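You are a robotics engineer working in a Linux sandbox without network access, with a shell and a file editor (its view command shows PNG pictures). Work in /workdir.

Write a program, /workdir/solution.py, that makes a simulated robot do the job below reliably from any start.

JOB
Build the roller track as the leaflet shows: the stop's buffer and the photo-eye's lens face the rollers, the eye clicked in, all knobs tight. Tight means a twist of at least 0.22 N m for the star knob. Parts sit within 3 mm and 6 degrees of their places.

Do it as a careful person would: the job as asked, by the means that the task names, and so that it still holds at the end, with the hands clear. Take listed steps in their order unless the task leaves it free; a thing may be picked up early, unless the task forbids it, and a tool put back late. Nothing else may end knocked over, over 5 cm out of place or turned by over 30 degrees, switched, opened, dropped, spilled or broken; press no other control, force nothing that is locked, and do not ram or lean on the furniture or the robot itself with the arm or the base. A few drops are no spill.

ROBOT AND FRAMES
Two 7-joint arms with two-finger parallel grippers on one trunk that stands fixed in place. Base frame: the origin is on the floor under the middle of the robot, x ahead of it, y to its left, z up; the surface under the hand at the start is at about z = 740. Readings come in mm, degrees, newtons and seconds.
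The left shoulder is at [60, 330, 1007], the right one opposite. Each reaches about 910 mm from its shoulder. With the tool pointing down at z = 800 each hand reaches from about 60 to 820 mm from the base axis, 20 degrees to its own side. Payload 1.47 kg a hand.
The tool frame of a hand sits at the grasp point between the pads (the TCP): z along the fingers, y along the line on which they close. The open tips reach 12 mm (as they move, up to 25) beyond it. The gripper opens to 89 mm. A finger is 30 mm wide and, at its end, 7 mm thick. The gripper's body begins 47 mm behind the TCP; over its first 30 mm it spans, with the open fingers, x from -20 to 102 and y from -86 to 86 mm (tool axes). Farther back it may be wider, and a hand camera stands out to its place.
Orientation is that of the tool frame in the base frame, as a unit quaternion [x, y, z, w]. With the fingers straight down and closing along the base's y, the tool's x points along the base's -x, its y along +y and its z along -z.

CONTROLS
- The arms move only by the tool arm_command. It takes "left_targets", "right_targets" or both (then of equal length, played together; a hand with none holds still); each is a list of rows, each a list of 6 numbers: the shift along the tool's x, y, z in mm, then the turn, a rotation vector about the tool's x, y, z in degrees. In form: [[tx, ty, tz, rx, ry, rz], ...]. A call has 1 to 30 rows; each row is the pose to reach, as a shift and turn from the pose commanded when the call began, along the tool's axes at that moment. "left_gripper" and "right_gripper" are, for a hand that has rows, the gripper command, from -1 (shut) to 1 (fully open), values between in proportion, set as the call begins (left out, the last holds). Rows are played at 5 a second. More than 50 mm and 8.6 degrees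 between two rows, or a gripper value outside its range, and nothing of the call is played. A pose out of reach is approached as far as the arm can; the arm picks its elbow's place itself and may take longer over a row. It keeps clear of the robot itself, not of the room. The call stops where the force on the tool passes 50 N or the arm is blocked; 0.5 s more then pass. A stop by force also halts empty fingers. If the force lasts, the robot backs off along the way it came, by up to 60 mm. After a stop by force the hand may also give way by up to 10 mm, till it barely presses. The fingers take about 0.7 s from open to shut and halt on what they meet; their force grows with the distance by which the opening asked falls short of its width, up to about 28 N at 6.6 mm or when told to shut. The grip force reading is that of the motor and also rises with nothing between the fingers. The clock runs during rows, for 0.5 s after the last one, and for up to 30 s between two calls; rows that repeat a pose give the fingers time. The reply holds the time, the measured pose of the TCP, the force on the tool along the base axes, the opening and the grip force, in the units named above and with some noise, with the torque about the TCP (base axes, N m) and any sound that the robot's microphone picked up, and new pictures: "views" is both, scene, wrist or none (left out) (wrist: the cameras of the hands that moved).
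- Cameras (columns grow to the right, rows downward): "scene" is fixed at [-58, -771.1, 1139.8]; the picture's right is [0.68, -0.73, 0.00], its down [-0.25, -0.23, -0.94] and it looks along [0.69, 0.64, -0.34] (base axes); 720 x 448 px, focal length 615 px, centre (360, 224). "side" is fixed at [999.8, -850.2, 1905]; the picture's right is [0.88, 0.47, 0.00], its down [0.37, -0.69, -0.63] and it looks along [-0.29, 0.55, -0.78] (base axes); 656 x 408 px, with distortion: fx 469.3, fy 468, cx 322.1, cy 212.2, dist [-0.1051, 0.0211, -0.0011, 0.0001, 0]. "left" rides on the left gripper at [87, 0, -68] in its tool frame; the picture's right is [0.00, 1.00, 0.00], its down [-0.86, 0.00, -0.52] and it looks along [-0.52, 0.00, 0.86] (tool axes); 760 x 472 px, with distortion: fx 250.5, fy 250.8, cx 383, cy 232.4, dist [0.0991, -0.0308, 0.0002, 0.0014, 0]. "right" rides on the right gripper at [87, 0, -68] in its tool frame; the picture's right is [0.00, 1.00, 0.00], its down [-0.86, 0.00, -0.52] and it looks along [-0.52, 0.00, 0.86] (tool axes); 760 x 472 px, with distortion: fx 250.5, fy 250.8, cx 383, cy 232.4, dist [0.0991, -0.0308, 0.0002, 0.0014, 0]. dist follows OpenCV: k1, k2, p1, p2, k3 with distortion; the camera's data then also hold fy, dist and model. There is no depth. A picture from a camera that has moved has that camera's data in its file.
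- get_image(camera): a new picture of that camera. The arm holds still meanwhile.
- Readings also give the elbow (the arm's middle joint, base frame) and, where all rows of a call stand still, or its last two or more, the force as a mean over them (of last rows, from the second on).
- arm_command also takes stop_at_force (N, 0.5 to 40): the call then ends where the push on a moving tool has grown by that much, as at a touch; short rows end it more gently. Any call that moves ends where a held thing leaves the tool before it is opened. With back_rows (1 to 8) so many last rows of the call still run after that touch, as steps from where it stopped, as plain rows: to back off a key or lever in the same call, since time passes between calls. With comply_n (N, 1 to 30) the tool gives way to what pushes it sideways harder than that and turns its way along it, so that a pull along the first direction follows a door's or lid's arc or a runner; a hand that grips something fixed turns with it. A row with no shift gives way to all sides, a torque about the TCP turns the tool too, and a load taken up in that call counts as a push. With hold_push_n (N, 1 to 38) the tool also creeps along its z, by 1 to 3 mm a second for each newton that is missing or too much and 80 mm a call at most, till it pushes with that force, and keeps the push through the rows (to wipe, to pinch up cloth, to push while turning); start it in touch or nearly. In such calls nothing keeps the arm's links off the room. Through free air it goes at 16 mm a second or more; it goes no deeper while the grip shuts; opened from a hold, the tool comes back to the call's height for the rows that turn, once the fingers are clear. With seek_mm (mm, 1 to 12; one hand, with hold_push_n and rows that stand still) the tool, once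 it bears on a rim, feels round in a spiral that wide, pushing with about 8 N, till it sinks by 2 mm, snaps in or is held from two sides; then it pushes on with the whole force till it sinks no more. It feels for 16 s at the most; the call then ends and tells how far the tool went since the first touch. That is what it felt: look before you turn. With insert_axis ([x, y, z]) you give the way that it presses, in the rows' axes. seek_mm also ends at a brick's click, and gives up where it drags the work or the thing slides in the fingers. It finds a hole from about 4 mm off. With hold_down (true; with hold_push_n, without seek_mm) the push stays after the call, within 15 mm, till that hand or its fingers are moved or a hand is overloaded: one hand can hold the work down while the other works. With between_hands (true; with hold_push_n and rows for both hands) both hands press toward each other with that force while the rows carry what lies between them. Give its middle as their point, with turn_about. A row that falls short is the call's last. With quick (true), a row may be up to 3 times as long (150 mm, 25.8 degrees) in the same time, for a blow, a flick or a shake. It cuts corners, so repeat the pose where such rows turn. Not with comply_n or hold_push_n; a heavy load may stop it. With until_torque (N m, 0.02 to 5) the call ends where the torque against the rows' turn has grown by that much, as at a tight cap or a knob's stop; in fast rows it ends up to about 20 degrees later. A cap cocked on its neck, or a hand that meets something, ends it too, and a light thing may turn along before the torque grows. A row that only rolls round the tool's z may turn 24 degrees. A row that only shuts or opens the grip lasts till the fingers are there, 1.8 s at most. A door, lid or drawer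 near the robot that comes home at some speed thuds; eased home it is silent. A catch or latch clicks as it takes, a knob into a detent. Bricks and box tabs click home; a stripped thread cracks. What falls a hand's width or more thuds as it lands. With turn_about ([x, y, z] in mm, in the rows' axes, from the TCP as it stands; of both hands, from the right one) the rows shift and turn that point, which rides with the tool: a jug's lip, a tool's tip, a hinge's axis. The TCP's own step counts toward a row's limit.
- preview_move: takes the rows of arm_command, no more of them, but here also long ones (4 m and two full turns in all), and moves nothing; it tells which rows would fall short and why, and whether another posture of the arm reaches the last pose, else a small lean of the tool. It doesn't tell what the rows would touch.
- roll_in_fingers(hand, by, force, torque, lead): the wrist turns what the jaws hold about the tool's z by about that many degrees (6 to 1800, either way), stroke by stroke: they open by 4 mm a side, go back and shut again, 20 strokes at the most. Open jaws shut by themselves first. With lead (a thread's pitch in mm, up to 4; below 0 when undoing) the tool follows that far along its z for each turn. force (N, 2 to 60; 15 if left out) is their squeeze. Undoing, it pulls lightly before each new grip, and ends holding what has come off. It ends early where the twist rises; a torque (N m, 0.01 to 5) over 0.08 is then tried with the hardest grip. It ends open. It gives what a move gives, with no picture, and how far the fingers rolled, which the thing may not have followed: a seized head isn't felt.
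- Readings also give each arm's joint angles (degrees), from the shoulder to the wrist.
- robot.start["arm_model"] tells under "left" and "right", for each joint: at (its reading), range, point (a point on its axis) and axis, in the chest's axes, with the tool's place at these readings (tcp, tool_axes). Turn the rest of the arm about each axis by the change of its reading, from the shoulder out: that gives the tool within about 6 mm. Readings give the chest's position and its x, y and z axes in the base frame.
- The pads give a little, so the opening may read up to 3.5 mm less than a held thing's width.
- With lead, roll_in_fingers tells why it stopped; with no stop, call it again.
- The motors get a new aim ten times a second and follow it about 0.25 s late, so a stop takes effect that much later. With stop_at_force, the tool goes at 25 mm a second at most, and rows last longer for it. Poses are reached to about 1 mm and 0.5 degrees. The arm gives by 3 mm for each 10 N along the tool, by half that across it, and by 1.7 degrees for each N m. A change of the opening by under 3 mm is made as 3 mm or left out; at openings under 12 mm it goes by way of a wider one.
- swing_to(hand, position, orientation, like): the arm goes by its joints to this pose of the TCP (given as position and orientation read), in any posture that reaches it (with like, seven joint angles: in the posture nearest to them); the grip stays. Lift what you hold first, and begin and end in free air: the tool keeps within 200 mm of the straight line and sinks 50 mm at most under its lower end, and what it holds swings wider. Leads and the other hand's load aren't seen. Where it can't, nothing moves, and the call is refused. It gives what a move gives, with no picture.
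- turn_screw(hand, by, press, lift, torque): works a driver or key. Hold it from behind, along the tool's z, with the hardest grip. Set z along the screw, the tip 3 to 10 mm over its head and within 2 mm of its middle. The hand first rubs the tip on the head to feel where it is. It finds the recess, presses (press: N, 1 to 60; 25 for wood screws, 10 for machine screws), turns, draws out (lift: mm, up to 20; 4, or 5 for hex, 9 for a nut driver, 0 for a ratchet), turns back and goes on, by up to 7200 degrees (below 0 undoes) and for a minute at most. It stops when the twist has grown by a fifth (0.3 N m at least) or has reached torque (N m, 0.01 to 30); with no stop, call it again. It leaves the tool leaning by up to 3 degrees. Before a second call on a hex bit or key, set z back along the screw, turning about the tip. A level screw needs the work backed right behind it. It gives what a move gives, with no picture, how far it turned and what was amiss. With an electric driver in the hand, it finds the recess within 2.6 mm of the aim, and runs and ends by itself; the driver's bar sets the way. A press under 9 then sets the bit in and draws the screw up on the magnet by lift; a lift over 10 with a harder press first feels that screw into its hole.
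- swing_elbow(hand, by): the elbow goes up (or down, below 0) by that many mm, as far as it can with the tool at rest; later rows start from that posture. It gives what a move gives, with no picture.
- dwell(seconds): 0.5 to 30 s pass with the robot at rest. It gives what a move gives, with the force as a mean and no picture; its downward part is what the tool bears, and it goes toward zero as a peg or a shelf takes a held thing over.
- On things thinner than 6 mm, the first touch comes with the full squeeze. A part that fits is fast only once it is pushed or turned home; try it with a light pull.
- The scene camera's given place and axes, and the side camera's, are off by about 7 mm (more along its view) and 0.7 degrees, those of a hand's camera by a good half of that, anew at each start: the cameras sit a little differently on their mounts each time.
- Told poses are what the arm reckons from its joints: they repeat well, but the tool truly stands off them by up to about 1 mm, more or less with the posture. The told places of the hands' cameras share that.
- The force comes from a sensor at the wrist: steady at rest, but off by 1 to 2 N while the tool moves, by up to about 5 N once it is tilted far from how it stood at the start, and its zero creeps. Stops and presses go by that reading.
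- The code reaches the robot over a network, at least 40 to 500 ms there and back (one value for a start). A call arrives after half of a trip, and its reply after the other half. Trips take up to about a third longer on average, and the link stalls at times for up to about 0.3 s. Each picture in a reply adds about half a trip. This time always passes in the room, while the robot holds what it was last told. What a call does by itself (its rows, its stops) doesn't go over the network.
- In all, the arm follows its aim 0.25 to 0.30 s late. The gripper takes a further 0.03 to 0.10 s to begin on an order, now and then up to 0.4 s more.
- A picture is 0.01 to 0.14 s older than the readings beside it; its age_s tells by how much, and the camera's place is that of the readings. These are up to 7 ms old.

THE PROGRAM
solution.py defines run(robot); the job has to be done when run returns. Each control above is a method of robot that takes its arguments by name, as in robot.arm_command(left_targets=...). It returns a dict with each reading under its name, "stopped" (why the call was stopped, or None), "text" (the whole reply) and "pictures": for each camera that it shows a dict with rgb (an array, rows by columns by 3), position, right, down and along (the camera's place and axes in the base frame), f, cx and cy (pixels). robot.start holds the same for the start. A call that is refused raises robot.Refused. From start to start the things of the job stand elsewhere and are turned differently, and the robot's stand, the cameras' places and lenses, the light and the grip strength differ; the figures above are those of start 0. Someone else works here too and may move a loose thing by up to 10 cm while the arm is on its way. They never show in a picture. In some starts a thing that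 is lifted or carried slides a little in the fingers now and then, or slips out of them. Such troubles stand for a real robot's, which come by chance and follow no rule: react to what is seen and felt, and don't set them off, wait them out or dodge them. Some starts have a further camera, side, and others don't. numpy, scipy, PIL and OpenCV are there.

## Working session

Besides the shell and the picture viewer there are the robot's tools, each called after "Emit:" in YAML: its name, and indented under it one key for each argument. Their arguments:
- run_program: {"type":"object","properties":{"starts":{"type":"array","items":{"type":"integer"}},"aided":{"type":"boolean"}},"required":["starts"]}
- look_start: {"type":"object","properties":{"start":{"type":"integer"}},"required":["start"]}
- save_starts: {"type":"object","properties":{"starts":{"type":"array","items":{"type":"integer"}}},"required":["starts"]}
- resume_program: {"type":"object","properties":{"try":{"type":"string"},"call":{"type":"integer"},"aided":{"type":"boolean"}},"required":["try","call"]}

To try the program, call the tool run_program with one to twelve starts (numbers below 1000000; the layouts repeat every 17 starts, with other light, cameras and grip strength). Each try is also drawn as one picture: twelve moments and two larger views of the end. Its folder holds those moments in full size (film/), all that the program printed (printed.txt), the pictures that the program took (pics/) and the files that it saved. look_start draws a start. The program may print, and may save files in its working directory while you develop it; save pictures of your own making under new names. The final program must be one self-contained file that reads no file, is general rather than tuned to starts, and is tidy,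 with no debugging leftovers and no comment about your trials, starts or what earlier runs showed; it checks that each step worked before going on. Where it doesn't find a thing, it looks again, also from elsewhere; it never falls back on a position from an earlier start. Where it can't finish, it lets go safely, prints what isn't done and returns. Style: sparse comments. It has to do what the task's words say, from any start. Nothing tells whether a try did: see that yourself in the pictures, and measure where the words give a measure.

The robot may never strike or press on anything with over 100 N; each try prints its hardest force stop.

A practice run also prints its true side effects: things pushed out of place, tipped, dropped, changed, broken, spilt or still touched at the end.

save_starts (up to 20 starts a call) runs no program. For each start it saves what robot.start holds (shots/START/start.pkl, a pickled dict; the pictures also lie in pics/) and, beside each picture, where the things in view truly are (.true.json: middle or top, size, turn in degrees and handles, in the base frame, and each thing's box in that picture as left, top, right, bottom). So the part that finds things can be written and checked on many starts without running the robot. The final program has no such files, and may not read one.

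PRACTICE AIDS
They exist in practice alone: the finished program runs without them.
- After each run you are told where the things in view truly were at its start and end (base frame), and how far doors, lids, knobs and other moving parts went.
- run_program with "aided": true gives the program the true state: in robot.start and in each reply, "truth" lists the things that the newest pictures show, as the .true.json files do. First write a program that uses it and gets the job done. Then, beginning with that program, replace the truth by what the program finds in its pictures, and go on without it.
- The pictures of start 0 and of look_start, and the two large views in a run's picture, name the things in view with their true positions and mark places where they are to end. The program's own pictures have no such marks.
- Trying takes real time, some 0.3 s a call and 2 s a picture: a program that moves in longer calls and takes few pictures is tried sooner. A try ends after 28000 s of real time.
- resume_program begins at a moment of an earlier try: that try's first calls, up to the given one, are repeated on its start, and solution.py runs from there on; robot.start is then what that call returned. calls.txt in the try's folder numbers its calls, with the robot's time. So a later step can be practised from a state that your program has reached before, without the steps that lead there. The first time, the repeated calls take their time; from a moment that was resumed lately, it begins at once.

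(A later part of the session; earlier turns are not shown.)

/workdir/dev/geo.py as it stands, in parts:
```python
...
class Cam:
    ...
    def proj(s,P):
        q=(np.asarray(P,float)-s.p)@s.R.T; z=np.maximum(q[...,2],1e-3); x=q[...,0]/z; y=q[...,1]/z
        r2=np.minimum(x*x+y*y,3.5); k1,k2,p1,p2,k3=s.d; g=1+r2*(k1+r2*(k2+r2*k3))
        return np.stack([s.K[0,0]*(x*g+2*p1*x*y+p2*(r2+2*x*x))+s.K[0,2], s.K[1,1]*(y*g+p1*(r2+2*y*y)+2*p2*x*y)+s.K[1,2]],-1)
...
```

View /workdir/v/a.png

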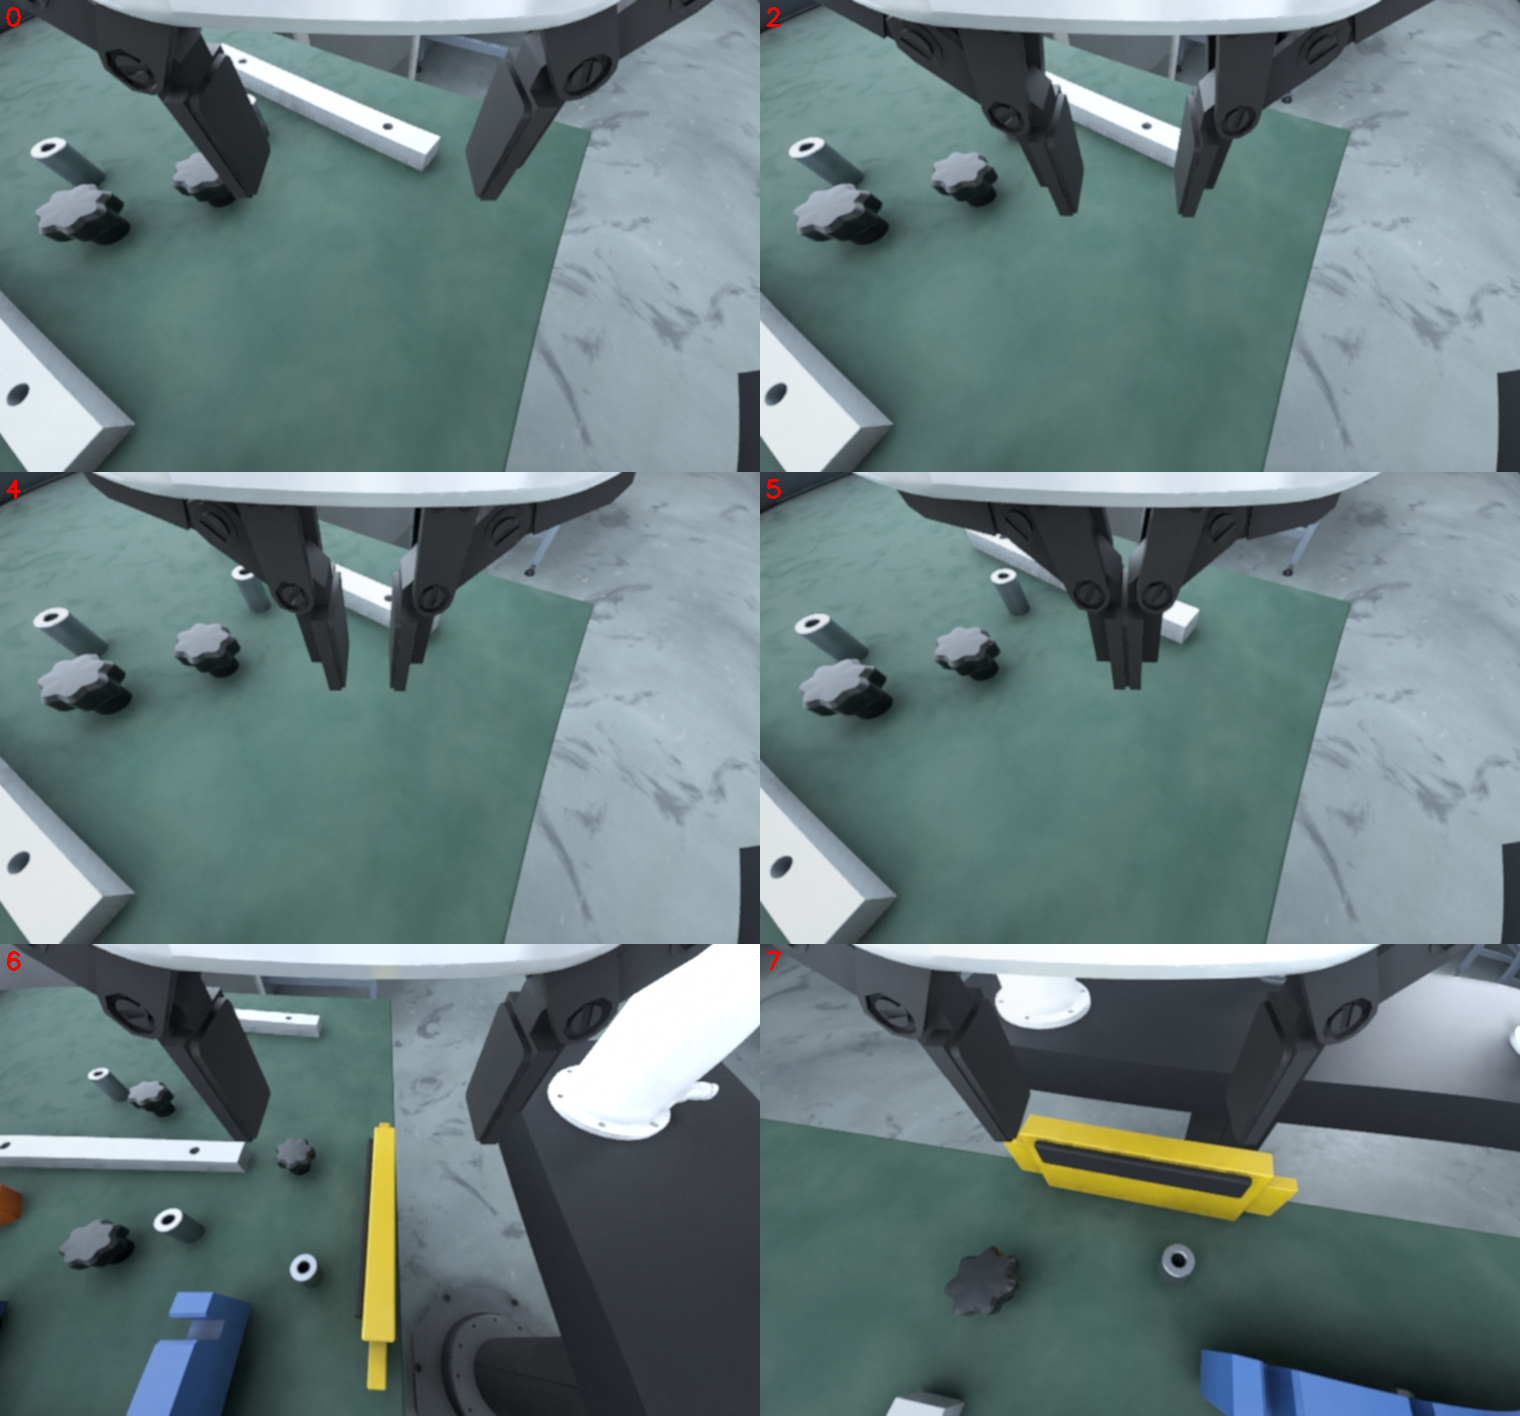

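View /workdir/v/b.png

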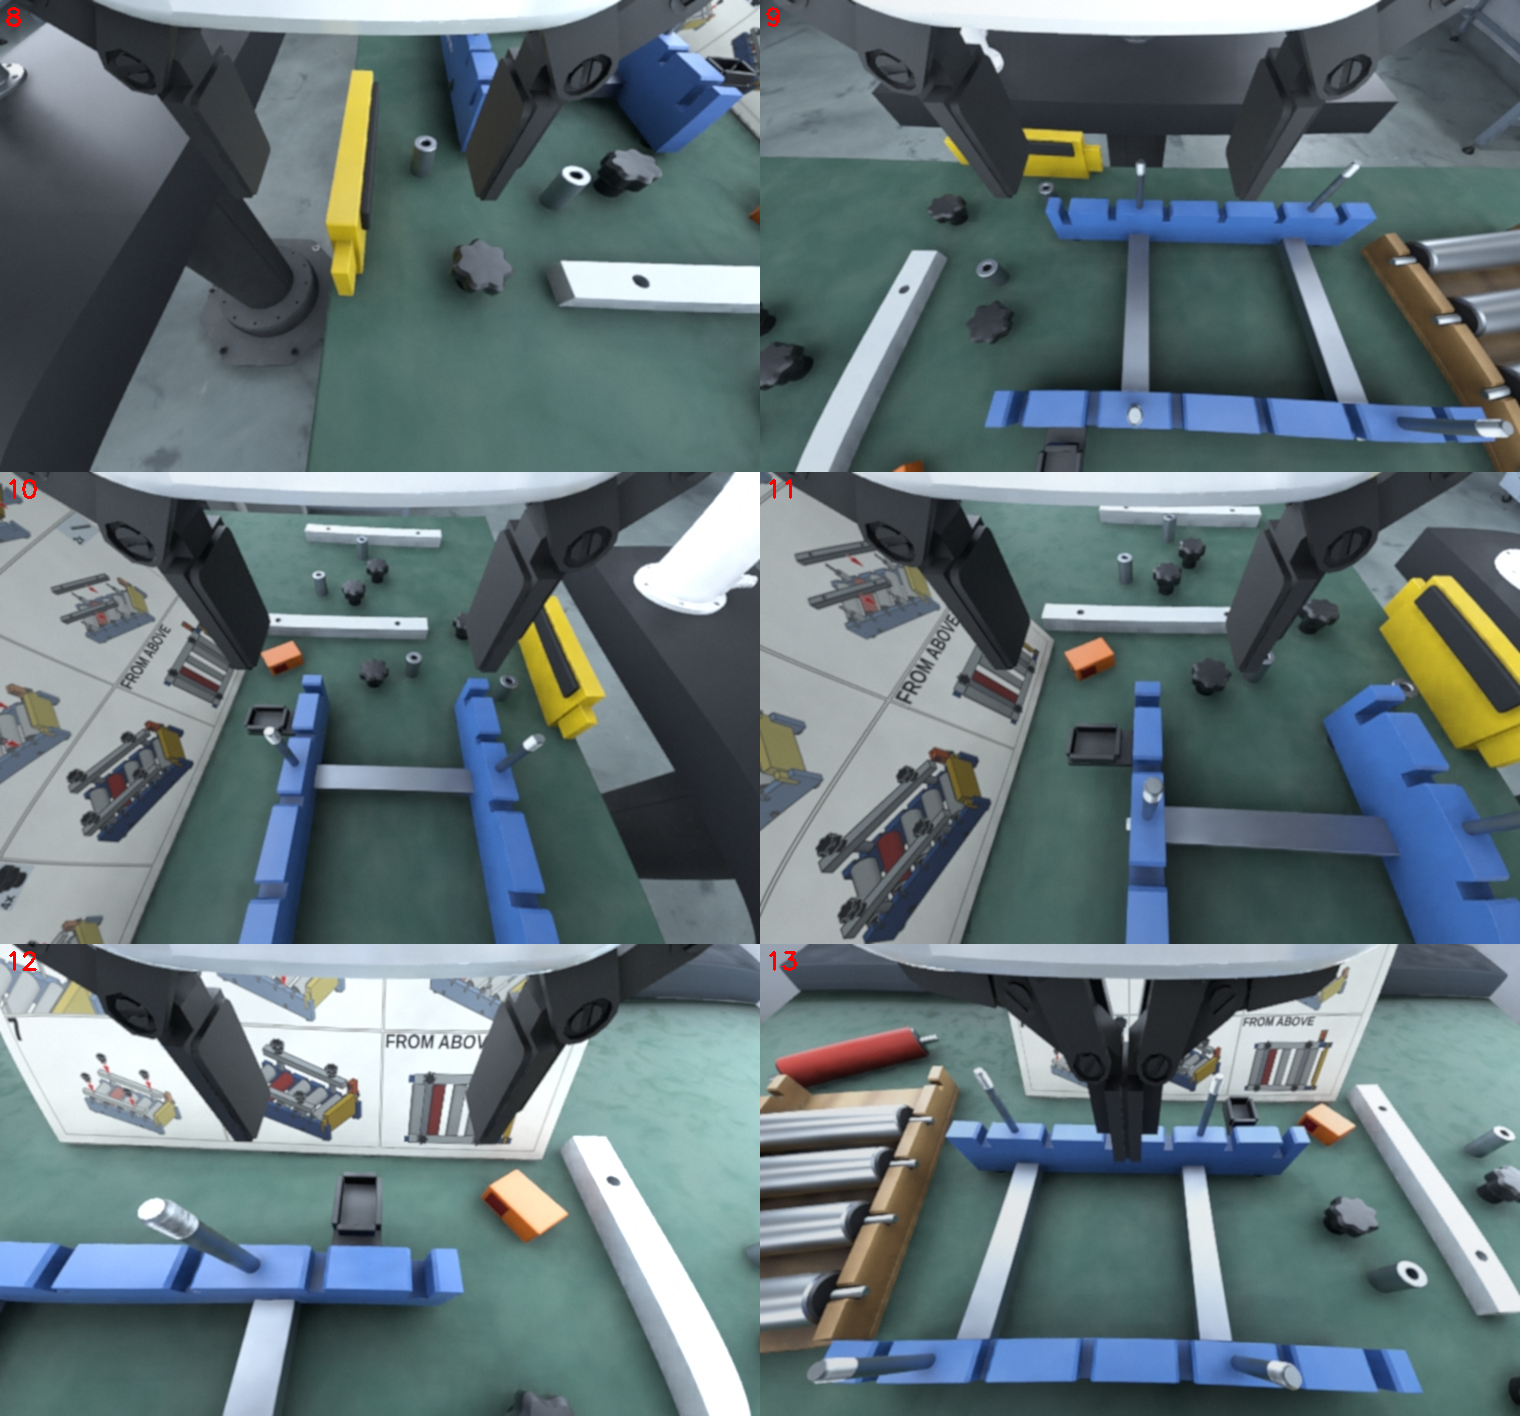

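```bash
cd /workdir/dev; cat > calib.py <<'E'
import numpy as np, cv2, pickle
from scipy.spatial.transform import Rotation as Rot
from scipy.optimize import least_squares
from geo import Cam
def rz(d): return Rot.from_euler('z',d,degrees=True).as_matrix()
def boxlines(lo,hi):
    L=[]
    for ax in range(3):
        a,b=[i for i in range(3) if i!=ax]
        for p in (lo[a],hi[a]):
            for q in (lo[b],hi[b]):
                s=np.zeros(3); s[a]=p; s[b]=q; e=s.copy(); s[ax]=lo[ax]; e[ax]=hi[ax]; L.append((s,e))
    return L
class Sh:
    def __init__(s): s.boxes=[];s.tubes=[];s.lines=[];s.rings=[]
    def box(s,lo,hi,edges=True):
        lo,hi=np.minimum(lo,hi).astype(float),np.maximum(lo,hi).astype(float); s.boxes.append((lo,hi))
        if edges: s.lines+=boxlines(lo,hi)
    def line(s,a,b): s.lines.append((np.array(a,float),np.array(b,float)))
    def tube(s,c,ax,r,lo,hi,rings=(1,1)):
        s.tubes.append((np.array(c,float),ax,r,lo,hi))
        for k,z in zip(rings,(lo,hi)):
            if k: s.ring(np.array(c,float)+np.eye(3)[ax]*z,ax,r)
    def ring(s,c,ax,r): s.rings.append((np.array(c,float),ax,r))
    def pts(s,eye,cnt=None):
        P=[];T=[];L=list(s.lines); I=np.eye(3)
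        for c,ax,r,lo,hi in s.tubes:
            d=eye-c; d[ax]=0; D=np.linalg.norm(d); d/=D; k=min(r/D,1); w=np.cross(I[ax],d)
            for sg in(-1,1):
                q=c+r*(k*d+sg*np.sqrt(1-k*k)*w); L.append((q+I[ax]*lo,q+I[ax]*hi))
        if cnt is None: cnt=[max(1,int(np.linalg.norm(b-a)/3)) for a,b in L]+[max(10,int(r*2.5)) for c,ax,r in s.rings]
        for (a,b),n in zip(L,cnt):
            f=((np.arange(n)+1)/(n+1))[:,None]; P.append(a+(b-a)*f); T.append(np.tile((b-a)/np.linalg.norm(b-a),(n,1)))
        for (c,ax,r),n in zip(s.rings,cnt[len(L):]):
            t=np.arange(n)[:,None]*2*np.pi/n; a,b=I[(ax+1)%3],I[(ax+2)%3]
            P.append(c+r*(np.cos(t)*a+np.sin(t)*b)); T.append(-np.sin(t)*a+np.cos(t)*b)
        return np.vstack(P),np.vstack(T),cnt
    def hides(s,P,eye,m=.3):
        D=eye-P; D=np.where(abs(D)<1e-9,1e-9,D); h=np.zeros(len(P),bool)
        for lo,hi in s.boxes:
            a=(lo+m-P)/D;b=(hi-m-P)/D; h|=np.maximum(np.minimum(a,b).max(1),0)<np.maximum(a,b).min(1)
        for c,ax,r,lo,hi in s.tubes:
            o=[i for i in range(3) if i!=ax]; q=(P-c); A=(D[:,o]**2).sum(1);B=(q[:,o]*D[:,o]).sum(1);C=(q[:,o]**2).sum(1)-(r-m)**2
            dd=B*B-A*C; sq=np.sqrt(np.maximum(dd,0)); a=(lo+m-q[:,ax])/D[:,ax]; b=(hi-m-q[:,ax])/D[:,ax]
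            h|=(dd>0)&(np.maximum(np.maximum((-B-sq)/A,np.minimum(a,b)),0)<np.minimum((-B+sq)/A,np.maximum(a,b)))
        return h
def handmask(rgb,w):
    m=np.zeros(rgb.shape[:2],np.uint8); m[425:]=1
    if w>80:
        for sg in (0,1):
            p=np.array([[268,268],[300,270],[305,330],[275,430],[200,472],[20,472],[125,400],[155,365],[215,315]])
            if sg: p=np.c_[782-p[:,0],p[:,1]+3]
            cv2.fillPoly(m,[p],1)
    else: cv2.fillPoly(m,[np.array([[390-w*1.5-30,245],[390+w*1.5+30,245],[460+w*1.5,380],[720,472],[60,472],[320-w*1.5,380]],int)],1)
    return m>0
def search(img,uv,n,W):
    s=np.arange(-W-1,W+1.01,.5); t=np.c_[-n[:,1],n[:,0]]; pr=0
    for k in(-1,0,1):
        g=(uv[:,None]+s[None,:,None]*n[:,None]+k*t[:,None]).astype(np.float32)
        pr=pr+cv2.remap(img,g[...,0],g[...,1],cv2.INTER_CUBIC,borderMode=cv2.BORDER_REPLICATE)/3
    g=np.linalg.norm(pr[:,2:]-pr[:,:-2],axis=2); s=s[1:-1]
    pk=(g[:,1:-1]>=g[:,2:])&(g[:,1:-1]>=g[:,:-2])
    sc=np.sqrt(g[:,1:-1])*pk*np.exp(-.5*(s[1:-1]/(W*.6))**2); k=sc.argmax(1)+1; i=np.arange(len(k))
    a,b,c=g[i,k-1],g[i,k],g[i,k+1]
    return s[k]+.25*(a-c)/np.minimum(a-2*b+c,-1e-6),b*(sc.max(1)>0)
def bundle(D,free,obs,Ws=(8,5,3,2,2),prior=None,verbose=True,gmin=5):
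    """obs: list of (shot, camfn(D)->Cam, objfn(D)->(shape,R,t), usemask)"""
    for W in Ws:
        M=[]
        for sh,cf,of,um in obs:
            cam=cf(D); S,R,t=of(D); eye=R.T@(cam.p-t); P,T,cnt=S.pts(eye)
            Pw=P@R.T+t; uv=cam.proj(Pw); d=cam.proj(Pw+T@R.T*.5)-uv; ln=np.linalg.norm(d,axis=1); n=np.c_[-d[:,1],d[:,0]]/np.maximum(ln,1e-9)[:,None]
            H,Wd=sh['rgb'].shape[:2]; q=(Pw-cam.p)@cam.R.T
            ok=~S.hides(P,eye)&(uv[:,0]>8)&(uv[:,0]<Wd-8)&(uv[:,1]>8)&(uv[:,1]<H-8)&(ln>.15)&(q[:,2]>.5*np.linalg.norm(q,axis=1))
            if um:
                hm=handmask(sh['rgb'],sh['state'][sh['cam']+'_gripper_width']); ok[ok]&=~hm[uv[ok,1].astype(int),uv[ok,0].astype(int)]
            if ok.sum()<3: M.append(None); continue
            s,g=search(sh['rgb'].astype(np.float32),uv[ok],n[ok],W)
            M.append((cnt,ok,uv[ok]+n[ok]*s[:,None],n[ok],np.clip((g-gmin)/10,0,1)))
        x0=np.array([D[k] for k in free],float)
        def res(x):
            E=dict(D); E.update(zip(free,x)); r=[]; cache={}
            for (sh,cf,of,um),m in zip(obs,M):
                if m is None: continue
                if of not in cache: cache[of]=of(E)
                cam=cf(E); S,R,t=cache[of]; P,T,_=S.pts(R.T@(cam.p-t),m[0])
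                r.append(((cam.proj(P[m[1]]@R.T+t)-m[2])*m[3]).sum(1)*m[4])
            r.append((x-x0)*.05)
            if prior: r.append(prior(E))
            return np.concatenate(r)
        x=x0.copy(); r=res(x)
        J=np.array([(res(x+np.eye(len(x))[i]*.01)-r)/.01 for i in range(len(x))]).T
        dx=np.zeros(len(x))
        for it in range(8):
            w=1/(1+((r+J@dx)/(W*.25))**2); dx=-np.linalg.solve(J.T@(J*w[:,None]),J.T@(w*r))
        D.update(zip(free,x+dx))
        if verbose: print(W,len(r),'med',np.median(abs((r+J@dx)[r!=0])).round(3))
    return D
def draw(D,obs,sh,z=2):
    im=cv2.resize(sh['rgb'][...,::-1],None,fx=z,fy=z,interpolation=cv2.INTER_CUBIC)
    for s2,cf,of,um in obs:
        if s2 is not sh: continue
        cam=cf(D); S,R,t=of(D); eye=R.T@(cam.p-t); P,T,cnt=S.pts(eye); P,T,cnt=S.pts(eye,[c*2 for c in cnt]); P=P[~S.hides(P,eye)]
        for u,v in (cam.proj(P@R.T+t)+.5)*z-.5:
            if 0<=u<im.shape[1]-1 and 0<=v<im.shape[0]-1: im[int(round(v)),int(round(u))]=(0,0,255)
    return im
E
cat > cal1.py <<'E'
from calib import *
A=pickle.load(open('../runs/002_start0/shots.pkl','rb')); B=pickle.load(open('../runs/003_start0/shots.pkl','rb'))
shots=A[3:13]+B[6:14]
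D=dict(fx=539.,fy=77.,fa=-91.,fz=740.,L=170.,vi=80.,vo=100.,H=60.,z0=2.,sw=4.5,sd=12.,u0=-140.,pitch=60.,su=151.,ssw=6.,ssd=20.,st0=-110.,st1=70.,sv=90.,sr=3.,sh=125.,
  cz0=10.,cz1=30.,cw=10.,c0=-110.,c1=70.,ch=1.5,**{f'c{i}_':0. for i in range(6)},du=0.,dv=0.)
def cf(sh):
    def f(D):
        c=Cam(sh,np.array([D[f'c{i}_'] for i in range(6)])); c.K[0,2]+=D['du']; c.K[1,2]+=D['dv']; return c
    return f
def frame(D):
    S=Sh(); L,H=D['L'],D['H']
    sl=[(D['u0']+D['pitch']*i,D['sw'],D['sd']) for i in range(5)]+[(D['su'],D['ssw'],D['ssd'])]
    for sg in(-1,1):
        a,b=sg*D['vi'],sg*D['vo']
        e=-L; prof=[(-L,D['z0']),(-L,H)]
        S.box((-L,a,D['z0']),(L,b,H-D['ssd']),False); S.box((-L,a,D['z0']),(sl[5][0]-sl[5][1],b,H-D['sd']),False)
        for u,w,d in sl:
            S.box((e,a,D['z0']),(u-w,b,H),False); e=u+w
            prof+=[(u-w,H),(u-w,H-d),(u+w,H-d),(u+w,H)]
        S.box((e,a,D['z0']),(L,b,H),False); prof+=[(L,H),(L,D['z0'])]
        for p,q in zip(prof,prof[1:]+prof[:1]):
            S.line((p[0],a,p[1]),(p[0],b,p[1]))
            for v in(a,b): S.line((p[0],v,p[1]),(q[0],v,q[1]))
        for u in (D['st0'],D['st1']): S.tube((u,sg*D['sv'],0),2,D['sr'],H,D['sh'],(0,1))
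    for u in (D['c0'],D['c1']): S.box((u-D['cw'],-D['vi'],D['cz0']),(u+D['cw'],D['vi'],D['cz1']))
    return S,rz(D['fa']),np.array([D['fx'],D['fy'],D['fz']])
obs=[(s,cf(s),frame,1) for s in shots]
if __name__=='__main__':
    cam=[f'c{i}_' for i in range(6)]
    bundle(D,['fx','fy','fa']+cam,obs,(12,8,6,4))
    print({k:round(float(v),2) for k,v in D.items()})
    bundle(D,[k for k in D if k not in('ch','du','dv')],obs,(6,4,3,2,2))
    print({k:round(float(v),2) for k,v in D.items()})
    pickle.dump(D,open('D1.pkl','wb'))
    cv2.imwrite('../v/a.png',draw(D,obs,B[12])); cv2.imwrite('../v/b.png',draw(D,obs,B[11]))
E
time python3 cal1.py
```

```text
Traceback (most recent call last):
  File "/workdir/dev/cal1.py", line 30, in <module>
    bundle(D,['fx','fy','fa']+cam,obs,(12,8,6,4))
    ~~~~~~^^^^^^^^^^^^^^^^^^^^^^^^^^^^^^^^^^^^^^^
  File "/workdir/dev/calib.py", line 76, in bundle
    hm=handmask(sh['rgb'],sh['state'][sh['cam']+'_gripper_width']); ok[ok]&=~hm[uv[ok,1].astype(int),uv[ok,0].astype(int)]
                          ~~~~~~~~~~~^^^^^^^^^^^^^^^^^^^^^^^^^^^^
KeyError: 'right_gripper_width'

real	0m1.240s
user	0m0.803s
sys	0m0.265s
```

View /workdir/v/b.png

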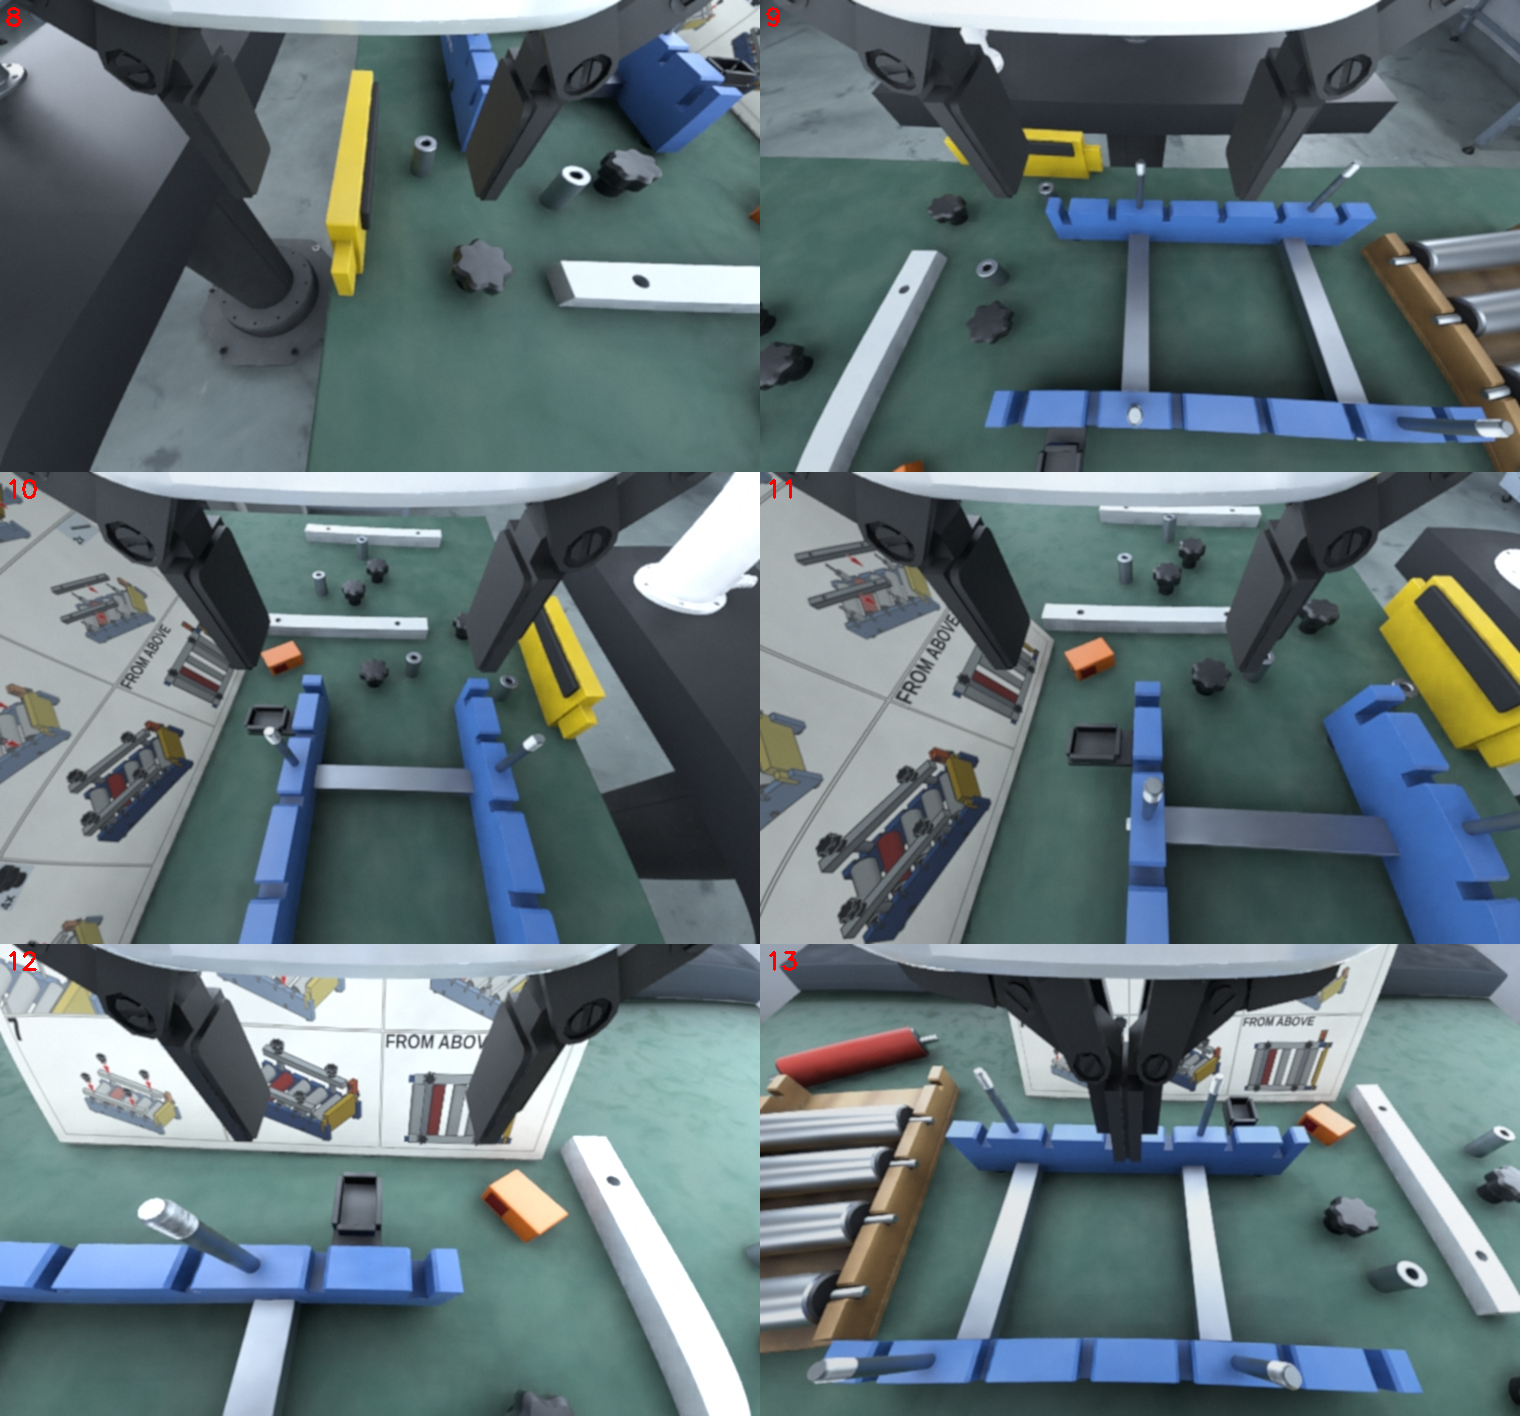

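```bash
cd /workdir/dev; sed -i "s/sh\['state'\]\[sh\['cam'\]+'_gripper_width'\]/sh.get('w',88.7)/" calib.py; sed -i "s/^shots=A/B[13]['w']=0\nshots=A/" cal1.py; time python3 cal1.py && python3 -c "
import pickle
B=pickle.load(open('../runs/003_start0/shots.pkl','rb')); print({k:v for k,v in B[3].items() if k not in('rgb','truth','state')}, B[3]['state'].keys(), B[3]['state']['text'])"
```

```text
12 12507 med 1.666
8 12657 med 0.793
6 12792 med 0.695
4 12784 med 0.599
{'fx': 539.59, 'fy': 75.37, 'fa': -90.77, 'fz': 740.0, 'L': 170.0, 'vi': 80.0, 'vo': 100.0, 'H': 60.0, 'z0': 2.0, 'sw': 4.5, 'sd': 12.0, 'u0': -140.0, 'pitch': 60.0, 'su': 151.0, 'ssw': 6.0, 'ssd': 20.0, 'st0': -110.0, 'st1': 70.0, 'sv': 90.0, 'sr': 3.0, 'sh': 125.0, 'cz0': 10.0, 'cz1': 30.0, 'cw': 10.0, 'c0': -110.0, 'c1': 70.0, 'ch': 1.5, 'c0_': -4.81, 'c1_': 4.75, 'c2_': 1.86, 'c3_': 0.01, 'c4_': -0.18, 'c5_': 0.37, 'du': 0.0, 'dv': 0.0}
6 12804 med 0.331
4 12781 med 0.282
3 13233 med 0.271
2 13229 med 0.259
2 13223 med 0.258
{'fx': 539.66, 'fy': 75.8, 'fa': -90.77, 'fz': 741.27, 'L': 170.11, 'vi': 79.9, 'vo': 100.21, 'H': 59.87, 'z0': 4.44, 'sw': 4.34, 'sd': 12.29, 'u0': -138.5, 'pitch': 59.64, 'su': 152.16, 'ssw': 5.42, 'ssd': 23.16, 'st0': -109.73, 'st1': 70.12, 'sv': 90.0, 'sr': 3.65, 'sh': 123.06, 'cz0': 20.6, 'cz1': 20.63, 'cw': 12.01, 'c0': -109.76, 'c1': 70.3, 'ch': 1.5, 'c0_': -4.54, 'c1_': 5.06, 'c2_': 1.04, 'c3_': 0.07, 'c4_': -0.11, 'c5_': 0.4, 'du': 0.0, 'dv': 0.0}
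{'position': array([ 386.7, -305.9,  897.7]), 'right': array([ 0.8626,  0.5058, -0.002 ]), 'down': array([ 0.434 , -0.738 ,  0.5167]), 'along': array([ 0.2599, -0.4466, -0.8561]), 'f': 250.5, 'cx': 383.0, 'cy': 232.4, 'fy': 250.8, 'dist': array([ 0.0991, -0.0308,  0.0002,  0.0014,  0.    ]), 'model': 'radial', 'age_s': 0.028, 'cam': 'right'} dict_keys(['stopped', 'text', 'taken', 'truth']) taken
real	0m15.910s
user	0m16.346s
sys	0m0.168s
```

```bash
cd /workdir/dev; python3 - <<'E'
from cal1 import *
D=pickle.load(open('D1.pkl','rb'))
def crop(sh,x0,y0,w,h,z):
    im=draw(D,obs,sh,z)[::-1,::-1]; return im[y0*z:(y0+h)*z,x0*z:(x0+w)*z]
cv2.imwrite('../v/a.png',np.vstack([np.hstack([crop(B[12],120,210,370,150,4)]),np.hstack([crop(B[11],280,190,130,170,4),crop(B[11],520,180,240,170,4)])]))
E
```

```text
(no output)
```

View /workdir/v/a.png

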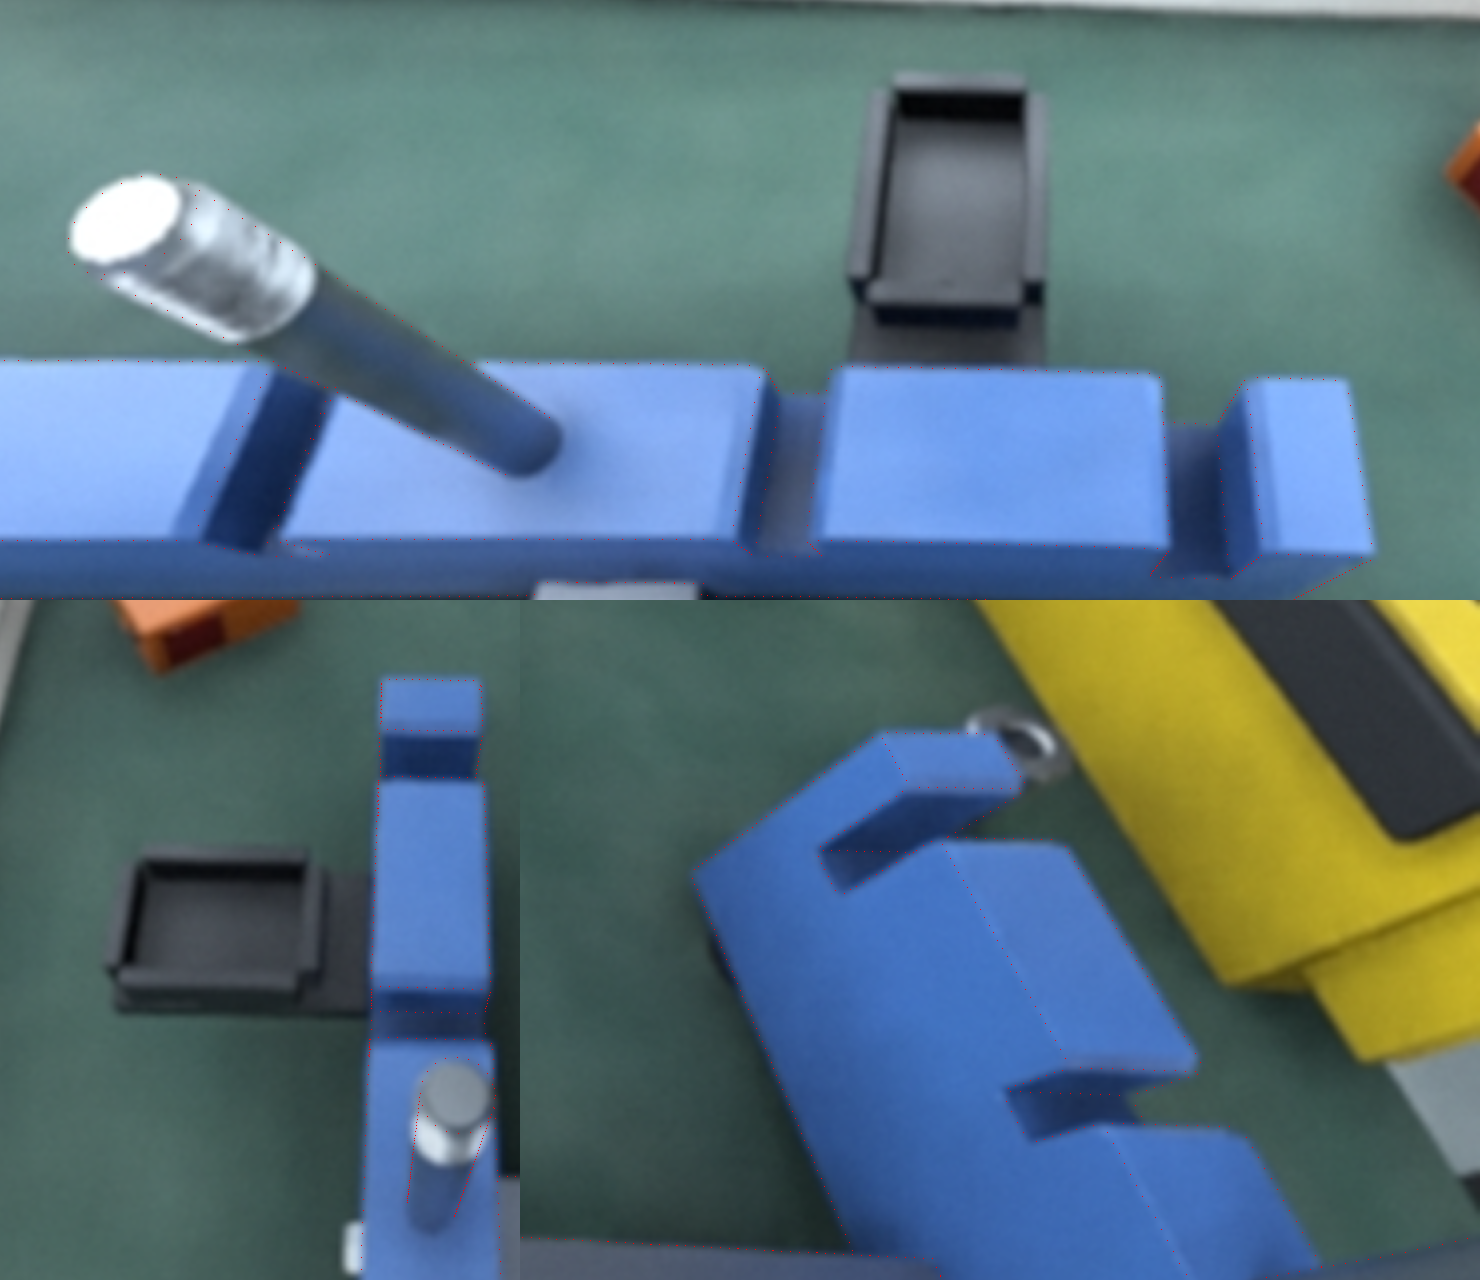

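```bash
cd /workdir/dev; sed -i 's/im\[int(round(v)),int(round(u))\]=(0,0,255)/im[int(round(v)):int(round(v))+(2 if z>2 else 1),int(round(u)):int(round(u))+(2 if z>2 else 1)]=(0,0,255)/' calib.py; cat > cal2.py <<'E'
from calib import *
import sys
A=pickle.load(open('../runs/002_start0/shots.pkl','rb')); B=pickle.load(open('../runs/003_start0/shots.pkl','rb'))
B[13]['w']=0
shots=A[3:13]+B[6:14]+[B[0]]
D=dict(fx=539.66,fy=75.8,fa=-90.77,fz=741.,L=170.,vi=80.,vo=100.,H=60.,z0=4.,sw=4.4,sd=12.,u0=-139.5,pitch=60.,su=152.,ssw=5.4,ssd=23.,st0=-110.,st1=70.,sv=90.,sr=3.6,sh=124.,sr2=4.,th=110.,
  cz0=8.,cz1=28.,cw=12.,c0=-110.,c1=70.,ch=1.8,chz=1.8,c0_=-4.54,c1_=5.06,c2_=1.04,c3_=.07,c4_=-.11,c5_=.4,du=0.,dv=0.,
  ku=120.,kv=127.,kz=62.,kiu=10.5,kiv=15.5,kt=3.,kf=52.,
  r1x=617.,r1y=-232.,r1a=180.,r2x=570.,r2y=-495.,r2a=-3.,rl=135.,rw=13.,rh=18.,h0=-90.,h1=90.,hr=5.,g0=-90.,g1=90.,tz=741.,
  sR=10.,sri=5.,sH=32.,
  ex=689.,ey=-164.,ea=-47.,el=23.,ew=15.,eh=20.,
  px=338.,py=-146.,pa=178.,pt=9.,pl=78.,ph=66.,tt=5.,tl=100.,t0=22.,t1=56.,bt=15.,bl=70.,b0=44.,b1=60.,
  kR=19.,kH=30.,kh=18.,kr=10.)
SP=[(508,-150),(396,-112),(589,-436),(655,-326)]
for i,p in enumerate(SP): D[f's{i}x'],D[f's{i}y']=map(float,p)
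def cf(sh):
    def f(D):
        c=Cam(sh,np.array([D[f'c{i}_'] for i in range(6)])); c.K[0,2]+=D['du']; c.K[1,2]+=D['dv']; return c
    return f
def frame(D):
    S=Sh(); L,H,c,cz=D['L'],D['H'],D['ch'],D['chz']
    sl=[(D['u0']+D['pitch']*i,D['sw'],D['sd']) for i in range(5)]+[(D['su'],D['ssw'],D['ssd'])]
    for sg in(-1,1):
        a,b=sg*D['vi'],sg*D['vo']
        e=-L; prof=[(-L,D['z0']),(-L,H)]; e2=-L
        S.box((-L,a,D['z0']),(L,b,H-D['ssd']),False); S.box((-L,a,D['z0']),(sl[5][0]-sl[5][1],b,H-D['sd']),False)
        for u,w,d in sl:
            S.box((e,a,D['z0']),(u-w,b,H-cz),False);S.box((e2,a,D['z0']),(u-w-c,b,H),False); e=u+w; e2=e+c
            prof+=[(u-w-c,H),(u-w,H-cz),(u-w,H-d),(u+w,H-d),(u+w,H-cz),(u+w+c,H)]
        S.box((e,a,D['z0']),(L,b,H-cz),False);S.box((e2,a,D['z0']),(L,b,H),False); prof+=[(L,H),(L,D['z0'])]
        for p,q in zip(prof,prof[1:]+prof[:1]):
            S.line((p[0],a,p[1]),(p[0],b,p[1]))
            for v in(a,b): S.line((p[0],v,p[1]),(q[0],v,q[1]))
        for u in (D['st0'],D['st1']): 
            S.tube((u,sg*D['sv'],0),2,D['sr'],H,D['th'],(1,0)); S.tube((u,sg*D['sv'],0),2,D['sr2'],D['th'],D['sh']-.6,(1,0)); S.ring((u,sg*D['sv'],D['sh']),2,D['sr2']-.6)
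    for u in (D['c0'],D['c1']): S.box((u-D['cw'],-D['vi'],D['cz0']),(u+D['cw'],D['vi'],D['cz1']))
    u,v,a,b,t=D['ku'],D['kv'],D['kiu'],D['kiv'],D['kt']
    for sg in(-1,1):
        S.box((u+sg*a,v-b,D['kf']),(u+sg*(a+t),v+b,D['kz'])); S.box((u-a,v+sg*b,D['kf']),(u+a,v+sg*(b+t),D['kz']))
    return S,rz(D['fa']),np.array([D['fx'],D['fy'],D['fz']])
def rail(k,h0,h1):
    def f(D):
        S=Sh(); S.box((-D['rl'],-D['rw'],0),(D['rl'],D['rw'],D['rh']))
        for h in(h0,h1): S.ring((D[h],0,D['rh']),2,D['hr'])
        return S,rz(D[k+'a']),np.array([D[k+'x'],D[k+'y'],D['tz']])
    return f
def spacer(i):
    def f(D):
        S=Sh(); S.tube((0,0,0),2,D['sR'],0,D['sH']); S.ring((0,0,D['sH']),2,D['sri'])
        return S,np.eye(3),np.array([D[f's{i}x'],D[f's{i}y'],D['tz']])
    return f
def eye(D):
    S=Sh(); S.box((-D['ew'],-D['el'],0),(D['ew'],D['el'],D['eh'])); return S,rz(D['ea']),np.array([D['ex'],D['ey'],D['tz']])
def stop(D):
    S=Sh(); S.box((-D['pt'],-D['pl'],0),(D['pt'],D['pl'],D['ph']))
    for sg in(-1,1): S.box((-D['tt'],sg*D['pl'],D['t0']),(D['tt'],sg*D['tl'],D['t1']))
    S.box((-D['bt'],-D['bl'],D['b0']),(-D['pt'],D['bl'],D['b1']))
    return S,rz(D['pa']),np.array([D['px'],D['py'],D['tz']])
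fs=[frame,rail('r1','h0','h1'),rail('r2','g0','g1'),eye,stop]+[spacer(i) for i in range(4)]
obs=[(s,cf(s),f,1) for s in shots for f in fs]
def crop(D,sh,x0,y0,w,h,z):
    im=draw(D,obs,sh,z)[::-1,::-1]; return im[y0*z:(y0+h)*z,x0*z:(x0+w)*z]
if __name__=='__main__':
    bundle(D,[k for k in D if k not in('du','dv','kR','kH','kh','kr','sH','fz')],obs,(8,6,4,3,2,2))
    print({k:round(float(v),2) for k,v in D.items()})
    pickle.dump(D,open('D2.pkl','wb'))
    cv2.imwrite('../v/a.png',np.vstack([crop(D,B[12],220,200,370,130,4),np.hstack([crop(D,B[8],300,60,120,240,4),crop(D,B[7],240,120,250,240,4)])]))
E
time python3 cal2.py
```

```text
8 26576 med 0.386
6 26249 med 0.355
4 26285 med 0.328
3 26503 med 0.309
2 26022 med 0.286
2 25932 med 0.285
{'fx': 539.56, 'fy': 75.91, 'fa': -90.73, 'fz': 741.0, 'L': 170.18, 'vi': 79.92, 'vo': 100.27, 'H': 60.03, 'z0': 4.61, 'sw': 4.38, 'sd': 12.29, 'u0': -138.78, 'pitch': 59.75, 'su': 152.32, 'ssw': 5.34, 'ssd': 23.02, 'st0': -109.8, 'st1': 70.29, 'sv': 90.06, 'sr': 3.61, 'sh': 123.51, 'sr2': 4.05, 'th': 110.88, 'cz0': 5.94, 'cz1': 20.83, 'cw': 11.96, 'c0': -109.77, 'c1': 70.4, 'ch': -0.12, 'chz': 1.09, 'c0_': -4.64, 'c1_': 5.24, 'c2_': 1.0, 'c3_': 0.02, 'c4_': -0.14, 'c5_': 0.44, 'du': 0.0, 'dv': 0.0, 'ku': 118.29, 'kv': 126.54, 'kz': 58.31, 'kiu': 10.32, 'kiv': 17.14, 'kt': 0.02, 'kf': 49.21, 'r1x': 616.28, 'r1y': -233.67, 'r1a': 179.55, 'r2x': 568.22, 'r2y': -495.27, 'r2a': -3.35, 'rl': 134.63, 'rw': 13.21, 'rh': 17.67, 'h0': -89.98, 'h1': 89.63, 'hr': 4.23, 'g0': -89.53, 'g1': 89.67, 'tz': 740.43, 'sR': 9.78, 'sri': 4.12, 'sH': 32.0, 'ex': 688.77, 'ey': -165.96, 'ea': -57.29, 'el': 22.68, 'ew': 14.75, 'eh': 19.02, 'px': 337.52, 'py': -146.88, 'pa': 178.3, 'pt': 8.97, 'pl': 78.52, 'ph': 64.87, 'tt': 4.94, 'tl': 99.71, 't0': 11.88, 't1':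 48.96, 'bt': 13.0, 'bl': 67.5, 'b0': 43.16, 'b1': 62.59, 'kR': 19.0, 'kH': 30.0, 'kh': 18.0, 'kr': 10.0, 's0x': 508.17, 's0y': -151.69, 's1x': 396.17, 's1y': -113.86, 's2x': 587.36, 's2y': -436.17, 's3x': 654.56, 's3y': -327.11}
real	1m17.166s
user	1m17.478s
sys	0m0.243s
```

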